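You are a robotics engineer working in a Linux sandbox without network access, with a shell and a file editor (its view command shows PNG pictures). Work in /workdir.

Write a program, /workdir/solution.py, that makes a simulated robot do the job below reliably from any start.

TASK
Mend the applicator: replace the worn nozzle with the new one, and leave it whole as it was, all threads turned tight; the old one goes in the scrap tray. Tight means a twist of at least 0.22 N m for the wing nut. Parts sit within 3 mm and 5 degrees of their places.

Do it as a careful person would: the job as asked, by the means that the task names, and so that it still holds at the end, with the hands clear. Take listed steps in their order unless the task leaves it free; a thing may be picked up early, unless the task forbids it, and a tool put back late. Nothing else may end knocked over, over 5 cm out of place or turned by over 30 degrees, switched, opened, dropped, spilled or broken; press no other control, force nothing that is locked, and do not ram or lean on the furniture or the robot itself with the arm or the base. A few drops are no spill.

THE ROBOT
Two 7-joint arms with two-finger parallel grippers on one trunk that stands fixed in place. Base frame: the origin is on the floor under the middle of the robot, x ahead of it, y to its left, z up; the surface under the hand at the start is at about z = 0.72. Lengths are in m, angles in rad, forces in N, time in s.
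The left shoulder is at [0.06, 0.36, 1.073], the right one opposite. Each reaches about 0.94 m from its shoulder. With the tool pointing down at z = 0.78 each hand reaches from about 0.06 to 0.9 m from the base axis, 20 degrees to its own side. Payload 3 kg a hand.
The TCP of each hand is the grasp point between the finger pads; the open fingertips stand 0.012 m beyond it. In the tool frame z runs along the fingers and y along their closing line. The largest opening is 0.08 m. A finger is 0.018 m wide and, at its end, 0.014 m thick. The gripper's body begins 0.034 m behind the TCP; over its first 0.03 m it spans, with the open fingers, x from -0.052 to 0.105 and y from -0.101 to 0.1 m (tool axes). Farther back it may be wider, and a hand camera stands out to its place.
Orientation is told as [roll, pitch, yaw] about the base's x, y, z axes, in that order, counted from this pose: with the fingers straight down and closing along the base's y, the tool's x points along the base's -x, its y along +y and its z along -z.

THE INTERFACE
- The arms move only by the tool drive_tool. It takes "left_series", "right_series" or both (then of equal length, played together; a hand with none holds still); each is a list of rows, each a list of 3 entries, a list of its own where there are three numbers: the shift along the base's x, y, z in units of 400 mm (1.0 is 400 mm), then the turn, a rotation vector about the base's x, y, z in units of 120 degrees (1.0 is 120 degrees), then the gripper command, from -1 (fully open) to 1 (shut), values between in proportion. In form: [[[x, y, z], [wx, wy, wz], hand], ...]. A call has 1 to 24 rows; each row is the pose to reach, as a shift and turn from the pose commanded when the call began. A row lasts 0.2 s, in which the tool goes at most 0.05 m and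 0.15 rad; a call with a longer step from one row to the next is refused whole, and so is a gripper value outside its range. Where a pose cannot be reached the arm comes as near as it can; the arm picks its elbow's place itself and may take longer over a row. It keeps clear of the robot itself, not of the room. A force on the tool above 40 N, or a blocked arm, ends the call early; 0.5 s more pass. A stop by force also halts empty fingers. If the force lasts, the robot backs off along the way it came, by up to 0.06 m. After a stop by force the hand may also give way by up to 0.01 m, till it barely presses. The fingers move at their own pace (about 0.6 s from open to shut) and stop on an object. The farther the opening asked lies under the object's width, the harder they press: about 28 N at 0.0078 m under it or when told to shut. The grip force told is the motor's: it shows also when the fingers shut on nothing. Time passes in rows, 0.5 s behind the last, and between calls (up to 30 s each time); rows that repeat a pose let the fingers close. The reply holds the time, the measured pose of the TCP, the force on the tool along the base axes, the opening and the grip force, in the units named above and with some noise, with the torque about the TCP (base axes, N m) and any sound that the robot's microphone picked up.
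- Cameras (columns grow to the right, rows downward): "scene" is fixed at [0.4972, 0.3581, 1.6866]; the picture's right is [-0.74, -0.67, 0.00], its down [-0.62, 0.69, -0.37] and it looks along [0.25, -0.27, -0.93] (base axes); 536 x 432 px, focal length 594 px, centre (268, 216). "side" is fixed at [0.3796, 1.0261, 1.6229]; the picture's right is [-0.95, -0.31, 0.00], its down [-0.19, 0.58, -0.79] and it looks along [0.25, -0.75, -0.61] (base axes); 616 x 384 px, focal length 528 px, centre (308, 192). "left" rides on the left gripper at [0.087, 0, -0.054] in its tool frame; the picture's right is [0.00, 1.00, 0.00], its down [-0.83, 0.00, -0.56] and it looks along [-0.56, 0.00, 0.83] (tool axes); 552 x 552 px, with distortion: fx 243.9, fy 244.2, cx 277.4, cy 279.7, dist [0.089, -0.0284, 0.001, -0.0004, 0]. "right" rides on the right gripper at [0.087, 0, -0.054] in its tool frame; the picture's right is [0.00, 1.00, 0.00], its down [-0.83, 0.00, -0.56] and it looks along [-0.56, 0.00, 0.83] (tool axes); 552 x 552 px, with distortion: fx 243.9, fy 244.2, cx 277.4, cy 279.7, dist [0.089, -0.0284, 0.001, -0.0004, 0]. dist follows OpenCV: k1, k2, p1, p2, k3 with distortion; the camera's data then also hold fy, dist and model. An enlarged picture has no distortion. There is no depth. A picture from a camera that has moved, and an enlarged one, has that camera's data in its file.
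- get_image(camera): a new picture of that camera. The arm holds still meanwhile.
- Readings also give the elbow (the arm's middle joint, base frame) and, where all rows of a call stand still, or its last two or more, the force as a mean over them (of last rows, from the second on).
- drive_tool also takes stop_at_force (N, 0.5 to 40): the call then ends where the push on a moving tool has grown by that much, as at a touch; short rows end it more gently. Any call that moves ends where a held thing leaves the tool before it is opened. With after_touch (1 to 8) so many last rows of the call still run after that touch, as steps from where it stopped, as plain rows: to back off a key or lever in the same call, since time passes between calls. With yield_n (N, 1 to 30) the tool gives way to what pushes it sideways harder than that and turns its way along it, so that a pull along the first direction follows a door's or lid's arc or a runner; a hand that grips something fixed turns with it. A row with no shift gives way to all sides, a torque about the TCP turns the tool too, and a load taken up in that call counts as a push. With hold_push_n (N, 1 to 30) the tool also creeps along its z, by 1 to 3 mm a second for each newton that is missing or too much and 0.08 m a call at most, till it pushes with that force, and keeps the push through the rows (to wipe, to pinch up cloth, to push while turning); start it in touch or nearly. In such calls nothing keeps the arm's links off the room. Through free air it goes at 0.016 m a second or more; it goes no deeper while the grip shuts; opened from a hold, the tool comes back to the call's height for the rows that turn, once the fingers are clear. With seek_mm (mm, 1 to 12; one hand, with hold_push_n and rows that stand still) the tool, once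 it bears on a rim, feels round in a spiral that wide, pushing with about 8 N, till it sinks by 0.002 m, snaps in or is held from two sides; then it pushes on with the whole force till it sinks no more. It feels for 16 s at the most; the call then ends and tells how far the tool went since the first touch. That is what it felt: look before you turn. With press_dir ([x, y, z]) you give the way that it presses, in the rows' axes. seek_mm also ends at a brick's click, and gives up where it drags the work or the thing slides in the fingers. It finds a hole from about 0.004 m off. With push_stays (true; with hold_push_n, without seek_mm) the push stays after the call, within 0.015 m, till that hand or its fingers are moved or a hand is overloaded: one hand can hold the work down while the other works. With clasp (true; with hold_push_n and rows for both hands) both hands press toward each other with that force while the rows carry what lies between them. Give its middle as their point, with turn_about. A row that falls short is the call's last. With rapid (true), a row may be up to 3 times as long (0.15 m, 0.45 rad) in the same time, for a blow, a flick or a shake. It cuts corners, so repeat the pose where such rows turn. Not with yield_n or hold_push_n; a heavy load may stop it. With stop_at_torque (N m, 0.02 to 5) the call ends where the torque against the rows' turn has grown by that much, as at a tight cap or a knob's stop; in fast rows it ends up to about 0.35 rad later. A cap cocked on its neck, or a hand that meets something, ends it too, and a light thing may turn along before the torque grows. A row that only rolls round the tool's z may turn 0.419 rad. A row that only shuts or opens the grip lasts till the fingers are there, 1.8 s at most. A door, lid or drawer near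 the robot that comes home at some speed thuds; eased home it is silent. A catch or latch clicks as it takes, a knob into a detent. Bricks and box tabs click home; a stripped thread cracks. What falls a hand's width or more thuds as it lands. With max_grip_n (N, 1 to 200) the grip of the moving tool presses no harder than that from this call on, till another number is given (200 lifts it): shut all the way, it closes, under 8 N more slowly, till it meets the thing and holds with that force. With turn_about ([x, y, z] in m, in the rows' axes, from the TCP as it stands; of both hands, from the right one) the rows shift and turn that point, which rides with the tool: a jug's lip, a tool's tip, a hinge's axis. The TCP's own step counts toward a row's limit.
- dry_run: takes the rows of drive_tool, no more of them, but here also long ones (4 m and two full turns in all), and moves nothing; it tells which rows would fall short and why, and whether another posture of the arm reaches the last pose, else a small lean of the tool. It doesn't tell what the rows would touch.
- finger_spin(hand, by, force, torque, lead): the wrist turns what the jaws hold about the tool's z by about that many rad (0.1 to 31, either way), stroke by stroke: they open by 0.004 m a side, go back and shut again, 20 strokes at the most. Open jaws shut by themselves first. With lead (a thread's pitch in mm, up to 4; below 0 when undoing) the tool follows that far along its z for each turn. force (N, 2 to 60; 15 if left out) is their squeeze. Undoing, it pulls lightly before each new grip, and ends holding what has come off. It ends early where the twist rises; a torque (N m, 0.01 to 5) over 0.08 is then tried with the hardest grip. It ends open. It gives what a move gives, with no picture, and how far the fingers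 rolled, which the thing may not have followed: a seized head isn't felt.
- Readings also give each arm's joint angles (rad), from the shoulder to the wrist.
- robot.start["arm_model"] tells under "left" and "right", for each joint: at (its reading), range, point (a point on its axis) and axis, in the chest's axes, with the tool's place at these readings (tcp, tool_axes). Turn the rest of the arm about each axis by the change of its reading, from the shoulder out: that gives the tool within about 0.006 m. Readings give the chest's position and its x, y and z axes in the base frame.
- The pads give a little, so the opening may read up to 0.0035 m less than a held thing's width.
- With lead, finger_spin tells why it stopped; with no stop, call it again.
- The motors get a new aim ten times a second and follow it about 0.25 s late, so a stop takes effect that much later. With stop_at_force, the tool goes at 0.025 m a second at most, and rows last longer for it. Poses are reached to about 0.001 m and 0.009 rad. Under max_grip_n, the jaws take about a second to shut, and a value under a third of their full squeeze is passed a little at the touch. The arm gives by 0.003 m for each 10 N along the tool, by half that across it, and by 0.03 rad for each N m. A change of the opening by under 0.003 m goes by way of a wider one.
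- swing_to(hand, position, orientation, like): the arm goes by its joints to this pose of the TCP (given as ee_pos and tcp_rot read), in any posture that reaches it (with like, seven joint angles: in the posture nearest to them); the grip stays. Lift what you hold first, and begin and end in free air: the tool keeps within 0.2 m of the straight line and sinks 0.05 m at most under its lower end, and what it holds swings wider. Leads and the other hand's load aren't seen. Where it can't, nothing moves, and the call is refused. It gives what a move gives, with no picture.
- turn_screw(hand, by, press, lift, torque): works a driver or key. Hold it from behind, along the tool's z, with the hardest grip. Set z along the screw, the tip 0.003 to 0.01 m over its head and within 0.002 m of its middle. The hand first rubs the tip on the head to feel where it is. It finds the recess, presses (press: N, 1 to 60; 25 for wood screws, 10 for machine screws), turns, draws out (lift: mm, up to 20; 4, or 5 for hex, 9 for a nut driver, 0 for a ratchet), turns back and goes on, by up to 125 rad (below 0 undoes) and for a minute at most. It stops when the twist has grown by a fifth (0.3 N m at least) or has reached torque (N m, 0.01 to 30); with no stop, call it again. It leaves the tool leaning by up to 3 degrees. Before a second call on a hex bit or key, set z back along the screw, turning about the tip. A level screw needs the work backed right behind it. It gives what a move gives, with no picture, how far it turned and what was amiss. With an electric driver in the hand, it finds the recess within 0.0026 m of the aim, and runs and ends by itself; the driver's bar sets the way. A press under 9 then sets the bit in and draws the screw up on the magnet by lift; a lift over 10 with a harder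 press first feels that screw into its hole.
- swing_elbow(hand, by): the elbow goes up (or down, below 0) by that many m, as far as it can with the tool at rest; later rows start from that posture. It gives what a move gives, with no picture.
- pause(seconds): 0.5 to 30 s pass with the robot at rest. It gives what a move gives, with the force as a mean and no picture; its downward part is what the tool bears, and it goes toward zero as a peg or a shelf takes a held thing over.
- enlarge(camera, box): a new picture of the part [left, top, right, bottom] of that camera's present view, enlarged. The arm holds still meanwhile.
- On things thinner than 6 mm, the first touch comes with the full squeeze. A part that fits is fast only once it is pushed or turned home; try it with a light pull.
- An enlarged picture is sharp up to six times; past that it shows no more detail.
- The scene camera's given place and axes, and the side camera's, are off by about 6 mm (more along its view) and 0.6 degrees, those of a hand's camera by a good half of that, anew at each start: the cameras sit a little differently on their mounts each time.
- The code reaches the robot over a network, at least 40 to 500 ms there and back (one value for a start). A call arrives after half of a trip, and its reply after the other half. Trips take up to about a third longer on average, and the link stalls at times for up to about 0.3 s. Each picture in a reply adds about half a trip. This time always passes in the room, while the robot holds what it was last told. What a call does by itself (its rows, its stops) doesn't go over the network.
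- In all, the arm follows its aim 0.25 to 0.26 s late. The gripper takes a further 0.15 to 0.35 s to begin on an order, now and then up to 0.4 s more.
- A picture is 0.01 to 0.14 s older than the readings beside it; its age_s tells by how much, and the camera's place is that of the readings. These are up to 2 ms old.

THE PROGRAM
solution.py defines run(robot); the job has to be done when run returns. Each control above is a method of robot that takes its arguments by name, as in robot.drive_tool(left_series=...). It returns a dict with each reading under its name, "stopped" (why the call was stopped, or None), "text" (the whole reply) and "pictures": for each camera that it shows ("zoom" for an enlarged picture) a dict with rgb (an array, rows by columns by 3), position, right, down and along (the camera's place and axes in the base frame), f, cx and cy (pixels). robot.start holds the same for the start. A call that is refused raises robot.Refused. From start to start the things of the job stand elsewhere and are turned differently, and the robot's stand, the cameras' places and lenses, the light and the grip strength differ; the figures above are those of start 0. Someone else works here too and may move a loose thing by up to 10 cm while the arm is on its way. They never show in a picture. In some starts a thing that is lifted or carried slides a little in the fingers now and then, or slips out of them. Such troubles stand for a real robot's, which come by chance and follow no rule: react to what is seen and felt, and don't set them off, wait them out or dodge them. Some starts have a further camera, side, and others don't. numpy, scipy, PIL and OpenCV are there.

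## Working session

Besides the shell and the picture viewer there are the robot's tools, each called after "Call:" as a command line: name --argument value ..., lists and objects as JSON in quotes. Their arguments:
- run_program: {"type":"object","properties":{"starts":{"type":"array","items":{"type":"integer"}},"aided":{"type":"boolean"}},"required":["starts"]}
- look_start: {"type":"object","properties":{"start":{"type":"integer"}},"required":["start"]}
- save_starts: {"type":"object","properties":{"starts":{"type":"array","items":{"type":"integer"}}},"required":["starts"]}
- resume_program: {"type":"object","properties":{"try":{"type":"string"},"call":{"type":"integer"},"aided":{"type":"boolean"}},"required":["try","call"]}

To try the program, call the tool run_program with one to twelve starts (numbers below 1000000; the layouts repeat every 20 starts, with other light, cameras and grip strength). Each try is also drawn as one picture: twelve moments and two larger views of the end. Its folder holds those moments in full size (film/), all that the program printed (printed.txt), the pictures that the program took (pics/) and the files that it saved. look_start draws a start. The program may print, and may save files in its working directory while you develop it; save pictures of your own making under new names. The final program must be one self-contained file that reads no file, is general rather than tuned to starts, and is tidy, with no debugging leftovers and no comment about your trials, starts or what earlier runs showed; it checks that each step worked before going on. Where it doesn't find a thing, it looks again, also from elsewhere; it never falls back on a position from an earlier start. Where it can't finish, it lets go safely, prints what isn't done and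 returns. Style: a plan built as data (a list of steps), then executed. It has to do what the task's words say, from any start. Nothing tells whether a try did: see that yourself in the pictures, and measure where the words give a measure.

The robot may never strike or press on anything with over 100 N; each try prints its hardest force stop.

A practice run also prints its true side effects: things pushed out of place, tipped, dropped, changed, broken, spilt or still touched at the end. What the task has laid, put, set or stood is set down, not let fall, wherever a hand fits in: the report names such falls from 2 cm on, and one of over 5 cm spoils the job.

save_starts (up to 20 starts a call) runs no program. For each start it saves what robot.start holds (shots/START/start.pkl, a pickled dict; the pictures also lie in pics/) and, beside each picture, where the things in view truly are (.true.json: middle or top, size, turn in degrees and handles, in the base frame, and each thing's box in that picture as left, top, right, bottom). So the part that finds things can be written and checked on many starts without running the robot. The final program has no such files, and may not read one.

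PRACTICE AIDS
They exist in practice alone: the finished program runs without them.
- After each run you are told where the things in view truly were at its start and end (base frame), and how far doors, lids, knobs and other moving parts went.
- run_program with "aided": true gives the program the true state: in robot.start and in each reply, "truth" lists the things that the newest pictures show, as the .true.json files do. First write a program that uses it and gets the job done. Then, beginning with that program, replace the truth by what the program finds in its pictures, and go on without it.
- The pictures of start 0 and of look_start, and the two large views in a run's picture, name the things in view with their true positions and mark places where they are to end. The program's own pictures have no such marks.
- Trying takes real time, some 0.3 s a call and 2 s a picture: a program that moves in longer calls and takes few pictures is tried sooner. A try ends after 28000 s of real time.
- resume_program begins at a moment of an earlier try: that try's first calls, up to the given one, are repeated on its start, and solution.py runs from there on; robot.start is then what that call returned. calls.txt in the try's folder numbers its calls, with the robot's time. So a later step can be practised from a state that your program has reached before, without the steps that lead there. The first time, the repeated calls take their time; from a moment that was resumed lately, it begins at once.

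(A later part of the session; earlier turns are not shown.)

Call:
run_program --starts '[79,80,81,82,83,84,85,86,87,88,89,96]' --aided false

```text
start 79: the program ran to its end; ended at 876 s after 419 calls; force stops 0; side effects: none; picture: runs/044_start79/film.png
truly, at the start (base frame, m): new nozzle middle [0.638, 0.048, 0.75], turned -44.0 degrees; clamp plate middle [0.735, 0.2, 0.794], turned -90.0 degrees; wing nut middle [0.735, 0.256, 0.813], turned -90.0 degrees; wing nut middle [0.735, 0.144, 0.813], turned -90.0 degrees; worn nozzle middle [0.735, 0.2, 0.803], turned -90.0 degrees; scrap top [0.674, -0.119, 0.724], turned 69.0 degrees; green plug middle [0.621, 0.345, 0.727], turned 1.0 degrees; blue plug middle [0.657, 0.405, 0.727], turned 1.0 degrees; red plug middle [0.693, 0.345, 0.727], turned 1.0 degrees; white plug middle [0.729, 0.405, 0.727], turned 1.0 degrees; scrap tray middle [0.674, -0.119, 0.735], turned 69.0 degrees
truly, at the end (base frame, m): new nozzle middle [0.735, 0.2, 0.803], turned 18.0 degrees; clamp plate middle [0.736, 0.2, 0.794], turned -90.0 degrees; wing nut middle [0.735, 0.256, 0.813], turned 59.0 degrees; wing nut middle [0.735, 0.144, 0.813], turned 15.0 degrees; worn nozzle middle [0.666, -0.111, 0.754], turned -105.0 degrees; scrap top [0.674, -0.119, 0.724], turned 69.0 degrees; green plug middle [0.621, 0.345, 0.727], turned 1.0 degrees; blue plug middle [0.657, 0.405, 0.727], turned 1.0 degrees; red plug middle [0.693, 0.345, 0.727], turned 1.0 degrees; white plug middle [0.729, 0.405, 0.727], turned 1.0 degrees
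done: move the right arm out of the way
done: survey the bench
done: find room for the parts
done: unscrew the left nut and put it aside
done: unscrew the right nut and put it aside
done: put the clamp plate aside
done: put the worn nozzle in the scrap tray
done: fit the new nozzle
done: fit the clamp plate
done: start the left nut on its stud
done: run the left nut down
done: start the right nut on its stud
done: run the right nut down
the right nut is tight: it bore 0.80 N m (0.22 asked)
done: tighten the right nut
the left nut is tight: it bore 0.68 N m (0.22 asked)
done: tighten the left nut
the right nut is tight: it bore 1.05 N m (0.22 asked)
done: try the right nut again
the clamp plate sits 0.7 mm from its place and leans 0.4 degrees
the new nozzle sits 0.2 mm from its place and leans 0.0 degrees
the left nut sits 0.5 mm from its place and leans 0.0 degrees
the right nut sits 1.0 mm from its place and leans 0.0 degrees
done: inspect the applicator
done: look into the scrap tray

start 80: the program ran to its end; ended at 729 s after 354 calls; force stops 0; side effects: none; picture: runs/044_start80/film.png
truly, at the start (base frame, m): new nozzle middle [0.615, 0.142, 0.75], turned -66.0 degrees; clamp plate middle [0.735, 0.25, 0.794], turned -90.0 degrees; wing nut middle [0.735, 0.306, 0.813], turned -90.0 degrees; wing nut middle [0.735, 0.194, 0.813], turned -90.0 degrees; worn nozzle middle [0.735, 0.25, 0.803], turned -90.0 degrees; scrap top [0.768, 0.086, 0.724], turned 143.0 degrees; green plug middle [0.621, 0.395, 0.727], turned 1.0 degrees; blue plug middle [0.657, 0.455, 0.727], turned 1.0 degrees; red plug middle [0.693, 0.395, 0.727], turned 1.0 degrees; white plug middle [0.729, 0.455, 0.727], turned 1.0 degrees
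truly, at the end (base frame, m): new nozzle middle [0.735, 0.249, 0.803], turned -96.0 degrees; clamp plate middle [0.735, 0.249, 0.794], turned -90.0 degrees; wing nut middle [0.735, 0.306, 0.813], turned 54.0 degrees; wing nut middle [0.735, 0.194, 0.813], turned 31.0 degrees; worn nozzle middle [0.771, 0.085, 0.754], turned -60.0 degrees; scrap top [0.768, 0.086, 0.724], turned 143.0 degrees; green plug middle [0.621, 0.395, 0.727], turned 1.0 degrees; red plug middle [0.693, 0.395, 0.727], turned 1.0 degrees; blue plug middle [0.657, 0.455, 0.727], turned 1.0 degrees; white plug middle [0.729, 0.455, 0.727], turned 1.0 degrees
done: move the right arm out of the way
done: survey the bench
done: find room for the parts
done: unscrew the left nut and put it aside
done: unscrew the right nut and put it aside
done: put the clamp plate aside
done: put the worn nozzle in the scrap tray
done: fit the new nozzle
done: fit the clamp plate
done: start the left nut on its stud
done: run the left nut down
done: start the right nut on its stud
done: run the right nut down
the right nut is tight: it bore 0.76 N m (0.22 asked)
done: tighten the right nut
the left nut is tight: it bore 0.71 N m (0.22 asked)
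done: tighten the left nut
the right nut is tight: it bore 0.71 N m (0.22 asked)
done: try the right nut again
the clamp plate sits 0.9 mm from its place and leans 0.3 degrees
the new nozzle sits 0.4 mm from its place and leans 0.0 degrees
the left nut sits 0.6 mm from its place and leans 0.0 degrees
the right nut sits 1.1 mm from its place and leans 0.0 degrees
done: inspect the applicator
done: look into the scrap tray

start 81: the program ran to its end; ended at 805 s after 392 calls; force stops 0; side effects: none; picture: runs/044_start81/film.png
truly, at the start (base frame, m): new nozzle middle [0.671, 0.253, 0.75], turned 94.0 degrees; clamp plate middle [0.735, 0.25, 0.794], turned -90.0 degrees; wing nut middle [0.735, 0.306, 0.813], turned -90.0 degrees; wing nut middle [0.735, 0.194, 0.813], turned -90.0 degrees; worn nozzle middle [0.735, 0.25, 0.803], turned -90.0 degrees; scrap top [0.718, -0.011, 0.724], turned -116.0 degrees; scrap tray middle [0.718, -0.011, 0.735], turned -116.0 degrees; green plug middle [0.621, 0.395, 0.727], turned 1.0 degrees; blue plug middle [0.657, 0.455, 0.727], turned 1.0 degrees; red plug middle [0.693, 0.395, 0.727], turned 1.0 degrees; white plug middle [0.729, 0.455, 0.727], turned 1.0 degrees
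truly, at the end (base frame, m): new nozzle middle [0.735, 0.251, 0.803], turned 47.0 degrees; clamp plate middle [0.735, 0.251, 0.794], turned -90.0 degrees; wing nut middle [0.735, 0.306, 0.813], turned 55.0 degrees; wing nut middle [0.735, 0.194, 0.813], turned 26.0 degrees; worn nozzle middle [0.722, -0.011, 0.754], turned -30.0 degrees; scrap top [0.718, -0.011, 0.724], turned -116.0 degrees; green plug middle [0.621, 0.395, 0.727], turned 1.0 degrees; red plug middle [0.693, 0.395, 0.727], turned 1.0 degrees; blue plug middle [0.657, 0.455, 0.727], turned 1.0 degrees; white plug middle [0.729, 0.455, 0.727], turned 1.0 degrees
done: move the right arm out of the way
done: survey the bench
done: find room for the parts
done: unscrew the left nut and put it aside
done: unscrew the right nut and put it aside
done: put the clamp plate aside
done: put the worn nozzle in the scrap tray
done: fit the new nozzle
done: fit the clamp plate
done: start the left nut on its stud
done: run the left nut down
done: start the right nut on its stud
done: run the right nut down
the right nut is tight: it bore 0.70 N m (0.22 asked)
done: tighten the right nut
the left nut is tight: it bore 0.66 N m (0.22 asked)
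done: tighten the left nut
the right nut is tight: it bore 0.67 N m (0.22 asked)
done: try the right nut again
the clamp plate sits 1.1 mm from its place and leans 0.4 degrees
the new nozzle sits 0.7 mm from its place and leans 0.0 degrees
the left nut sits 0.7 mm from its place and leans 0.0 degrees
the right nut sits 0.6 mm from its place and leans 0.0 degrees
done: inspect the applicator
done: look into the scrap tray

start 82: the program ran to its end; ended at 772 s after 356 calls; force stops 0; side effects: none; picture: runs/044_start82/film.png
truly, at the start (base frame, m): new nozzle middle [0.604, 0.245, 0.75], turned 86.0 degrees; clamp plate middle [0.735, 0.25, 0.794], turned -90.0 degrees; wing nut middle [0.735, 0.306, 0.813], turned -90.0 degrees; wing nut middle [0.735, 0.194, 0.813], turned -90.0 degrees; worn nozzle middle [0.735, 0.25, 0.803], turned -90.0 degrees; scrap top [0.615, -0.032, 0.724], turned -73.0 degrees; scrap tray middle [0.615, -0.032, 0.735], turned -73.0 degrees; green plug middle [0.621, 0.395, 0.727], turned 1.0 degrees; blue plug middle [0.657, 0.455, 0.727], turned 1.0 degrees; applicator leaflet middle [0.911, 0.116, 0.853], turned -88.0 degrees; red plug middle [0.693, 0.395, 0.727], turned 1.0 degrees
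truly, at the end (base frame, m): new nozzle middle [0.736, 0.251, 0.803], turned 60.0 degrees; clamp plate middle [0.736, 0.251, 0.794], turned -90.0 degrees; wing nut middle [0.735, 0.306, 0.813], turned 47.0 degrees; wing nut middle [0.735, 0.194, 0.813], turned 29.0 degrees; worn nozzle middle [0.616, -0.031, 0.754], turned -76.0 degrees; scrap top [0.615, -0.032, 0.724], turned -73.0 degrees; green plug middle [0.621, 0.395, 0.727], turned 1.0 degrees; red plug middle [0.693, 0.395, 0.727], turned 1.0 degrees; blue plug middle [0.657, 0.455, 0.727], turned 1.0 degrees; white plug middle [0.729, 0.455, 0.727], turned 1.0 degrees
done: move the right arm out of the way
done: survey the bench
done: find room for the parts
done: unscrew the left nut and put it aside
done: unscrew the right nut and put it aside
done: put the clamp plate aside
done: put the worn nozzle in the scrap tray
done: fit the new nozzle
done: fit the clamp plate
done: start the left nut on its stud
done: run the left nut down
done: start the right nut on its stud
done: run the right nut down
the right nut is tight: it bore 0.75 N m (0.22 asked)
done: tighten the right nut
the left nut is tight: it bore 0.83 N m (0.22 asked)
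done: tighten the left nut
the right nut is tight: it bore 0.71 N m (0.22 asked)
done: try the right nut again
the clamp plate sits 0.9 mm from its place and leans 0.2 degrees
the new nozzle sits 0.8 mm from its place and leans 0.0 degrees
the left nut sits 1.7 mm from its place and leans 0.0 degrees
the right nut sits 1.3 mm from its place and leans 0.0 degrees
done: inspect the applicator
done: look into the scrap tray

start 83: the program ran to its end; ended at 804 s after 356 calls; force stops 0; side effects: none; picture: runs/044_start83/film.png
truly, at the start (base frame, m): new nozzle middle [0.599, 0.075, 0.75], turned -39.0 degrees; clamp plate middle [0.735, 0.2, 0.794], turned -90.0 degrees; wing nut middle [0.735, 0.256, 0.813], turned -90.0 degrees; wing nut middle [0.735, 0.144, 0.813], turned -90.0 degrees; worn nozzle middle [0.735, 0.2, 0.803], turned -90.0 degrees; scrap top [0.738, -0.128, 0.724], turned -78.0 degrees; green plug middle [0.621, 0.345, 0.727], turned 1.0 degrees; blue plug middle [0.657, 0.405, 0.727], turned 1.0 degrees; red plug middle [0.693, 0.345, 0.727], turned 1.0 degrees; scrap tray middle [0.738, -0.128, 0.735], turned -78.0 degrees; white plug middle [0.729, 0.405, 0.727], turned 1.0 degrees
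truly, at the end (base frame, m): new nozzle middle [0.735, 0.2, 0.803], turned -40.0 degrees; clamp plate middle [0.735, 0.2, 0.794], turned -90.0 degrees; wing nut middle [0.735, 0.256, 0.813], turned 57.0 degrees; wing nut middle [0.735, 0.144, 0.813], turned 22.0 degrees; worn nozzle middle [0.739, -0.129, 0.754], turned -75.0 degrees; scrap top [0.738, -0.128, 0.724], turned -78.0 degrees; green plug middle [0.621, 0.345, 0.727], turned 1.0 degrees; blue plug middle [0.657, 0.405, 0.727], turned 1.0 degrees; red plug middle [0.693, 0.345, 0.727], turned 1.0 degrees; white plug middle [0.729, 0.405, 0.727], turned 1.0 degrees
done: move the right arm out of the way
done: survey the bench
done: find room for the parts
done: unscrew the left nut and put it aside
done: unscrew the right nut and put it aside
done: put the clamp plate aside
done: put the worn nozzle in the scrap tray
done: fit the new nozzle
done: fit the clamp plate
done: start the left nut on its stud
done: run the left nut down
done: start the right nut on its stud
done: run the right nut down
the right nut is tight: it bore 0.82 N m (0.22 asked)
done: tighten the right nut
the left nut is tight: it bore 0.69 N m (0.22 asked)
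done: tighten the left nut
the right nut is tight: it bore 0.77 N m (0.22 asked)
done: try the right nut again
the clamp plate sits 0.2 mm from its place and leans 0.1 degrees
the new nozzle sits 0.8 mm from its place and leans 0.0 degrees
the left nut sits 1.0 mm from its place and leans 0.0 degrees
the right nut sits 0.6 mm from its place and leans 0.0 degrees
done: inspect the applicator
done: look into the scrap tray

start 84: the program ran to its end; ended at 861 s after 355 calls; force stops 0; side effects: none; picture: runs/044_start84/film.png
truly, at the start (base frame, m): new nozzle middle [0.66, 0.202, 0.75], turned -78.0 degrees; clamp plate middle [0.735, 0.2, 0.794], turned -90.0 degrees; wing nut middle [0.735, 0.256, 0.813], turned -90.0 degrees; wing nut middle [0.735, 0.144, 0.813], turned -90.0 degrees; worn nozzle middle [0.735, 0.2, 0.803], turned -90.0 degrees; scrap top [0.656, -0.15, 0.724], turned -89.0 degrees; scrap tray middle [0.656, -0.15, 0.735], turned -89.0 degrees; green plug middle [0.621, 0.345, 0.727], turned 1.0 degrees; blue plug middle [0.657, 0.405, 0.727], turned 1.0 degrees; red plug middle [0.693, 0.345, 0.727], turned 1.0 degrees; white plug middle [0.729, 0.405, 0.727], turned 1.0 degrees
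truly, at the end (base frame, m): new nozzle middle [0.734, 0.2, 0.803], turned -107.0 degrees; clamp plate middle [0.735, 0.199, 0.794], turned -90.0 degrees; wing nut middle [0.735, 0.256, 0.813], turned 49.0 degrees; wing nut middle [0.735, 0.144, 0.813], turned 28.0 degrees; worn nozzle middle [0.656, -0.15, 0.754], turned -90.0 degrees; scrap top [0.656, -0.15, 0.724], turned -89.0 degrees; green plug middle [0.621, 0.345, 0.727], turned 1.0 degrees; blue plug middle [0.657, 0.405, 0.727], turned 1.0 degrees; red plug middle [0.693, 0.345, 0.727], turned 1.0 degrees; white plug middle [0.729, 0.405, 0.727], turned 1.0 degrees
done: move the right arm out of the way
done: survey the bench
done: find room for the parts
done: unscrew the left nut and put it aside
done: unscrew the right nut and put it aside
done: put the clamp plate aside
done: put the worn nozzle in the scrap tray
done: fit the new nozzle
done: fit the clamp plate
done: start the left nut on its stud
done: run the left nut down
done: start the right nut on its stud
done: run the right nut down
the right nut is tight: it bore 0.70 N m (0.22 asked)
done: tighten the right nut
the left nut is tight: it bore 0.70 N m (0.22 asked)
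done: tighten the left nut
the right nut is tight: it bore 0.70 N m (0.22 asked)
done: try the right nut again
the clamp plate sits 0.8 mm from its place and leans 0.4 degrees
the new nozzle sits 0.6 mm from its place and leans 0.0 degrees
the left nut sits 0.4 mm from its place and leans 0.0 degrees
the right nut sits 0.7 mm from its place and leans 0.0 degrees
done: inspect the applicator
done: look into the scrap tray

start 85: the program ran to its end; ended at 758 s after 356 calls; force stops 0; side effects: none; picture: runs/044_start85/film.png
truly, at the start (base frame, m): new nozzle middle [0.631, 0.017, 0.75], turned -139.0 degrees; clamp plate middle [0.735, 0.2, 0.794], turned -90.0 degrees; wing nut middle [0.735, 0.256, 0.813], turned -90.0 degrees; wing nut middle [0.735, 0.144, 0.813], turned -90.0 degrees; worn nozzle middle [0.735, 0.2, 0.803], turned -90.0 degrees; scrap top [0.667, -0.133, 0.724], turned -76.0 degrees; scrap tray middle [0.667, -0.133, 0.735], turned -76.0 degrees; green plug middle [0.621, 0.345, 0.727], turned 1.0 degrees; blue plug middle [0.657, 0.405, 0.727], turned 1.0 degrees; red plug middle [0.693, 0.345, 0.727], turned 1.0 degrees
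truly, at the end (base frame, m): new nozzle middle [0.736, 0.2, 0.803], turned -159.0 degrees; clamp plate middle [0.735, 0.201, 0.794], turned -90.0 degrees; wing nut middle [0.735, 0.256, 0.813], turned 46.0 degrees; wing nut middle [0.735, 0.144, 0.813], turned 20.0 degrees; worn nozzle middle [0.669, -0.134, 0.754], turned -89.0 degrees; scrap top [0.667, -0.133, 0.724], turned -76.0 degrees; green plug middle [0.621, 0.345, 0.727], turned 1.0 degrees; blue plug middle [0.657, 0.405, 0.727], turned 1.0 degrees; red plug middle [0.693, 0.345, 0.727], turned 1.0 degrees; white plug middle [0.729, 0.405, 0.727], turned 1.0 degrees
done: move the right arm out of the way
done: survey the bench
done: find room for the parts
done: unscrew the left nut and put it aside
done: unscrew the right nut and put it aside
done: put the clamp plate aside
done: put the worn nozzle in the scrap tray
done: fit the new nozzle
done: fit the clamp plate
done: start the left nut on its stud
done: run the left nut down
done: start the right nut on its stud
done: run the right nut down
the right nut is tight: it bore 0.80 N m (0.22 asked)
done: tighten the right nut
the left nut is tight: it bore 0.75 N m (0.22 asked)
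done: tighten the left nut
the right nut is tight: it bore 0.90 N m (0.22 asked)
done: try the right nut again
the clamp plate sits 1.0 mm from its place and leans 0.4 degrees
the new nozzle sits 1.1 mm from its place and leans 0.0 degrees
the left nut sits 1.0 mm from its place and leans 0.0 degrees
the right nut sits 0.6 mm from its place and leans 0.0 degrees
done: inspect the applicator
done: look into the scrap tray

start 86: the program ran to its end; ended at 1058 s after 454 calls; force stops 0; side effects: none; picture: runs/044_start86/film.png
truly, at the start (base frame, m): new nozzle middle [0.656, 0.097, 0.75], turned 133.0 degrees; clamp plate middle [0.735, 0.15, 0.794], turned -90.0 degrees; wing nut middle [0.735, 0.206, 0.813], turned -90.0 degrees; wing nut middle [0.735, 0.094, 0.813], turned -90.0 degrees; worn nozzle middle [0.735, 0.15, 0.803], turned -90.0 degrees; scrap top [0.748, -0.142, 0.724], turned -132.0 degrees; scrap tray middle [0.748, -0.142, 0.735], turned -132.0 degrees; green plug middle [0.621, 0.295, 0.727], turned 1.0 degrees; blue plug middle [0.657, 0.355, 0.727], turned 1.0 degrees; red plug middle [0.693, 0.295, 0.727], turned 1.0 degrees; white plug middle [0.729, 0.355, 0.727], turned 1.0 degrees
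truly, at the end (base frame, m): new nozzle middle [0.735, 0.15, 0.803], turned 99.0 degrees; clamp plate middle [0.736, 0.15, 0.794], turned -90.0 degrees; wing nut middle [0.735, 0.206, 0.813], turned 62.0 degrees; wing nut middle [0.735, 0.094, 0.813], turned 10.0 degrees; worn nozzle middle [0.739, -0.136, 0.754], turned -60.0 degrees; scrap top [0.748, -0.142, 0.724], turned -132.0 degrees; green plug middle [0.621, 0.295, 0.727], turned 1.0 degrees; blue plug middle [0.657, 0.355, 0.727], turned 1.0 degrees; red plug middle [0.693, 0.295, 0.727], turned 1.0 degrees; white plug middle [0.729, 0.355, 0.727], turned 1.0 degrees
done: move the right arm out of the way
done: survey the bench
done: find room for the parts
unscrew the left nut and put it aside: a move was stopped (stopped in row 11 (left hand): the held thing left the tool; the commanded pose is now the measured one)
the left nut slipped out of the fingers
done: unscrew the left nut and put it aside
done: unscrew the right nut and put it aside
put the clamp plate aside: the clamp plate slipped out of the fingers
done: put the clamp plate aside
done: put the worn nozzle in the scrap tray
done: fit the new nozzle
done: fit the clamp plate
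done: start the left nut on its stud
done: run the left nut down
done: start the right nut on its stud
done: run the right nut down
the right nut is tight: it bore 0.84 N m (0.22 asked)
done: tighten the right nut
the left nut is tight: it bore 0.67 N m (0.22 asked)
done: tighten the left nut
the right nut is tight: it bore 1.05 N m (0.22 asked)
done: try the right nut again
the clamp plate sits 1.0 mm from its place and leans 0.4 degrees
the new nozzle sits 0.2 mm from its place and leans 0.0 degrees
the left nut sits 1.2 mm from its place and leans 0.0 degrees
the right nut sits 0.6 mm from its place and leans 0.0 degrees
done: inspect the applicator
done: look into the scrap tray

start 87: the program ran to its end; ended at 900 s after 359 calls; force stops 0; side effects: none; picture: runs/044_start87/film.png
truly, at the start (base frame, m): new nozzle middle [0.609, 0.202, 0.75], turned 147.0 degrees; clamp plate middle [0.735, 0.15, 0.794], turned -90.0 degrees; wing nut middle [0.735, 0.206, 0.813], turned -90.0 degrees; wing nut middle [0.735, 0.094, 0.813], turned -90.0 degrees; worn nozzle middle [0.735, 0.15, 0.803], turned -90.0 degrees; scrap top [0.707, -0.003, 0.724], turned 63.0 degrees; green plug middle [0.621, 0.295, 0.727], turned 1.0 degrees; blue plug middle [0.657, 0.355, 0.727], turned 1.0 degrees; red plug middle [0.693, 0.295, 0.727], turned 1.0 degrees; white plug middle [0.729, 0.355, 0.727], turned 1.0 degrees
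truly, at the end (base frame, m): new nozzle middle [0.735, 0.15, 0.803], turned 111.0 degrees; clamp plate middle [0.735, 0.15, 0.794], turned -91.0 degrees; wing nut middle [0.735, 0.206, 0.813], turned 45.0 degrees; wing nut middle [0.735, 0.094, 0.813], turned 15.0 degrees; worn nozzle middle [0.707, -0.003, 0.754], turned -105.0 degrees; scrap top [0.707, -0.003, 0.724], turned 63.0 degrees; green plug middle [0.621, 0.295, 0.727], turned 1.0 degrees; blue plug middle [0.657, 0.355, 0.727], turned 1.0 degrees; red plug middle [0.693, 0.295, 0.727], turned 1.0 degrees; white plug middle [0.729, 0.355, 0.727], turned 1.0 degrees
done: move the right arm out of the way
done: survey the bench
done: find room for the parts
done: unscrew the left nut and put it aside
done: unscrew the right nut and put it aside
done: put the clamp plate aside
done: put the worn nozzle in the scrap tray
done: fit the new nozzle
done: fit the clamp plate
done: start the left nut on its stud
done: run the left nut down
done: start the right nut on its stud
done: run the right nut down
the right nut is tight: it bore 0.66 N m (0.22 asked)
done: tighten the right nut
the left nut is tight: it bore 0.68 N m (0.22 asked)
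done: tighten the left nut
the right nut is tight: it bore 0.80 N m (0.22 asked)
done: try the right nut again
the clamp plate sits 0.3 mm from its place and leans 0.2 degrees
the new nozzle sits 0.5 mm from its place and leans 0.0 degrees
the left nut sits 0.5 mm from its place and leans 0.0 degrees
the right nut sits 1.0 mm from its place and leans 0.0 degrees
done: inspect the applicator
done: look into the scrap tray

start 88: the program ran to its end; ended at 895 s after 427 calls; force stops 0; side effects: none; picture: runs/044_start88/film.png
truly, at the start (base frame, m): new nozzle middle [0.817, 0.065, 0.75], turned -74.0 degrees; clamp plate middle [0.735, 0.2, 0.794], turned -90.0 degrees; wing nut middle [0.735, 0.256, 0.813], turned -90.0 degrees; wing nut middle [0.735, 0.144, 0.813], turned -90.0 degrees; worn nozzle middle [0.735, 0.2, 0.803], turned -90.0 degrees; scrap top [0.789, -0.122, 0.724], turned -121.0 degrees; scrap tray middle [0.789, -0.122, 0.735], turned -121.0 degrees; green plug middle [0.621, 0.345, 0.727], turned 1.0 degrees; blue plug middle [0.657, 0.405, 0.727], turned 1.0 degrees; red plug middle [0.693, 0.345, 0.727], turned 1.0 degrees; white plug middle [0.729, 0.405, 0.727], turned 1.0 degrees
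truly, at the end (base frame, m): new nozzle middle [0.735, 0.2, 0.803], turned -98.0 degrees; clamp plate middle [0.735, 0.2, 0.794], turned -89.0 degrees; wing nut middle [0.735, 0.256, 0.813], turned 55.0 degrees; wing nut middle [0.735, 0.144, 0.813], turned 18.0 degrees; worn nozzle middle [0.771, -0.11, 0.754], turned -91.0 degrees; scrap top [0.789, -0.122, 0.724], turned -121.0 degrees; green plug middle [0.621, 0.345, 0.727], turned 1.0 degrees; blue plug middle [0.657, 0.405, 0.727], turned 1.0 degrees; red plug middle [0.693, 0.345, 0.727], turned 1.0 degrees; white plug middle [0.729, 0.405, 0.727], turned 1.0 degrees
done: move the right arm out of the way
done: survey the bench
done: find room for the parts
done: unscrew the left nut and put it aside
done: unscrew the right nut and put it aside
put the clamp plate aside: the clamp plate slipped out of the fingers
put the clamp plate aside: the clamp plate slipped out of the fingers
done: put the clamp plate aside
done: put the worn nozzle in the scrap tray
done: fit the new nozzle
done: fit the clamp plate
done: start the left nut on its stud
done: run the left nut down
done: start the right nut on its stud
done: run the right nut down
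the right nut is tight: it bore 0.92 N m (0.22 asked)
done: tighten the right nut
the left nut is tight: it bore 0.79 N m (0.22 asked)
done: tighten the left nut
the right nut is tight: it bore 0.90 N m (0.22 asked)
done: try the right nut again
the clamp plate sits 0.3 mm from its place and leans 0.3 degrees
the new nozzle sits 0.1 mm from its place and leans 0.0 degrees
the left nut sits 1.0 mm from its place and leans 0.0 degrees
the right nut sits 0.8 mm from its place and leans 0.0 degrees
done: inspect the applicator
done: look into the scrap tray

start 89: the program ran to its end; ended at 839 s after 375 calls; force stops 0; side effects: none; picture: runs/044_start89/film.png
truly, at the start (base frame, m): new nozzle middle [0.595, 0.208, 0.75], turned 135.0 degrees; clamp plate middle [0.735, 0.2, 0.794], turned -90.0 degrees; wing nut middle [0.735, 0.256, 0.813], turned -90.0 degrees; wing nut middle [0.735, 0.144, 0.813], turned -90.0 degrees; worn nozzle middle [0.735, 0.2, 0.803], turned -90.0 degrees; scrap top [0.714, -0.054, 0.724], turned -55.0 degrees; green plug middle [0.621, 0.345, 0.727], turned 1.0 degrees; blue plug middle [0.657, 0.405, 0.727], turned 1.0 degrees; red plug middle [0.693, 0.345, 0.727], turned 1.0 degrees; white plug middle [0.729, 0.405, 0.727], turned 1.0 degrees
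truly, at the end (base frame, m): new nozzle middle [0.735, 0.2, 0.803], turned 104.0 degrees; clamp plate middle [0.735, 0.199, 0.794], turned -91.0 degrees; wing nut middle [0.735, 0.256, 0.813], turned 34.0 degrees; wing nut middle [0.735, 0.144, 0.813], turned 21.0 degrees; worn nozzle middle [0.706, -0.048, 0.754], turned -75.0 degrees; scrap top [0.714, -0.054, 0.724], turned -55.0 degrees; green plug middle [0.621, 0.345, 0.727], turned 1.0 degrees; blue plug middle [0.657, 0.405, 0.727], turned 1.0 degrees; red plug middle [0.693, 0.345, 0.727], turned 1.0 degrees; white plug middle [0.729, 0.405, 0.727], turned 1.0 degrees
done: move the right arm out of the way
done: survey the bench
done: find room for the parts
done: unscrew the left nut and put it aside
done: unscrew the right nut and put it aside
done: put the clamp plate aside
done: put the worn nozzle in the scrap tray
done: fit the new nozzle
done: fit the clamp plate
done: start the left nut on its stud
done: run the left nut down
done: start the right nut on its stud
done: run the right nut down
the right nut is tight: it bore 0.78 N m (0.22 asked)
done: tighten the right nut
the left nut is tight: it bore 0.69 N m (0.22 asked)
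done: tighten the left nut
the right nut is tight: it bore 0.95 N m (0.22 asked)
done: try the right nut again
the clamp plate sits 1.5 mm from its place and leans 0.3 degrees
the new nozzle sits 0.3 mm from its place and leans 0.0 degrees
the left nut sits 0.9 mm from its place and leans 0.0 degrees
the right nut sits 0.6 mm from its place and leans 0.0 degrees
done: inspect the applicator
done: look into the scrap tray

start 96: the program ran to its end; ended at 791 s after 352 calls; force stops 0; side effects: none; picture: runs/044_start96/film.png
truly, at the start (base frame, m): new nozzle middle [0.792, -0.027, 0.75], turned -123.0 degrees; clamp plate middle [0.735, 0.2, 0.794], turned -90.0 degrees; wing nut middle [0.735, 0.256, 0.813], turned -90.0 degrees; wing nut middle [0.735, 0.144, 0.813], turned -90.0 degrees; worn nozzle middle [0.735, 0.2, 0.803], turned -90.0 degrees; scrap top [0.64, -0.127, 0.724], turned -78.0 degrees; scrap tray middle [0.64, -0.127, 0.735], turned -78.0 degrees; green plug middle [0.621, 0.345, 0.727], turned 1.0 degrees; blue plug middle [0.657, 0.405, 0.727], turned 1.0 degrees; red plug middle [0.693, 0.345, 0.727], turned 1.0 degrees; white plug middle [0.729, 0.405, 0.727], turned 1.0 degrees
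truly, at the end (base frame, m): new nozzle middle [0.735, 0.199, 0.803], turned -141.0 degrees; clamp plate middle [0.735, 0.199, 0.794], turned -90.0 degrees; wing nut middle [0.735, 0.256, 0.813], turned 59.0 degrees; wing nut middle [0.735, 0.144, 0.813], turned 25.0 degrees; worn nozzle middle [0.639, -0.128, 0.754], turned -90.0 degrees; scrap top [0.64, -0.127, 0.724], turned -78.0 degrees; green plug middle [0.621, 0.345, 0.727], turned 1.0 degrees; blue plug middle [0.657, 0.405, 0.727], turned 1.0 degrees; red plug middle [0.693, 0.345, 0.727], turned 1.0 degrees; white plug middle [0.729, 0.405, 0.727], turned 1.0 degrees
done: move the right arm out of the way
done: survey the bench
done: find room for the parts
done: unscrew the left nut and put it aside
done: unscrew the right nut and put it aside
done: put the clamp plate aside
done: put the worn nozzle in the scrap tray
done: fit the new nozzle
done: fit the clamp plate
done: start the left nut on its stud
done: run the left nut down
done: start the right nut on its stud
done: run the right nut down
the right nut is tight: it bore 0.87 N m (0.22 asked)
done: tighten the right nut
the left nut is tight: it bore 0.69 N m (0.22 asked)
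done: tighten the left nut
the right nut is tight: it bore 0.73 N m (0.22 asked)
done: try the right nut again
the clamp plate sits 1.0 mm from its place and leans 0.4 degrees
the new nozzle sits 0.7 mm from its place and leans 0.0 degrees
the left nut sits 0.7 mm from its place and leans 0.0 degrees
the right nut sits 1.0 mm from its place and leans 0.0 degrees
done: inspect the applicator
done: look into the scrap tray
```

```bash
cd /workdir && cmp solution.py fallback_v4.py && echo same && cat src/[a-y]_*.py | cmp - solution.py && echo clean-build && awk 'length>120' solution.py; grep -n -i "truth\|open(\|pickle\|imwrite\|np.save\|np.load\|start [0-9]\|trial\|earlier run\|debug" solution.py; ls runs/044_start86 runs/044_start88; python -m pyflakes solution.py 2>&1 | head
```

```text
same
clean-build
runs/044_start86:
calls.txt
film
film.png
pics
printed.txt
solution.py

runs/044_start88:
calls.txt
film
film.png
pics
printed.txt
solution.py
python3.13: No module named pyflakes
```

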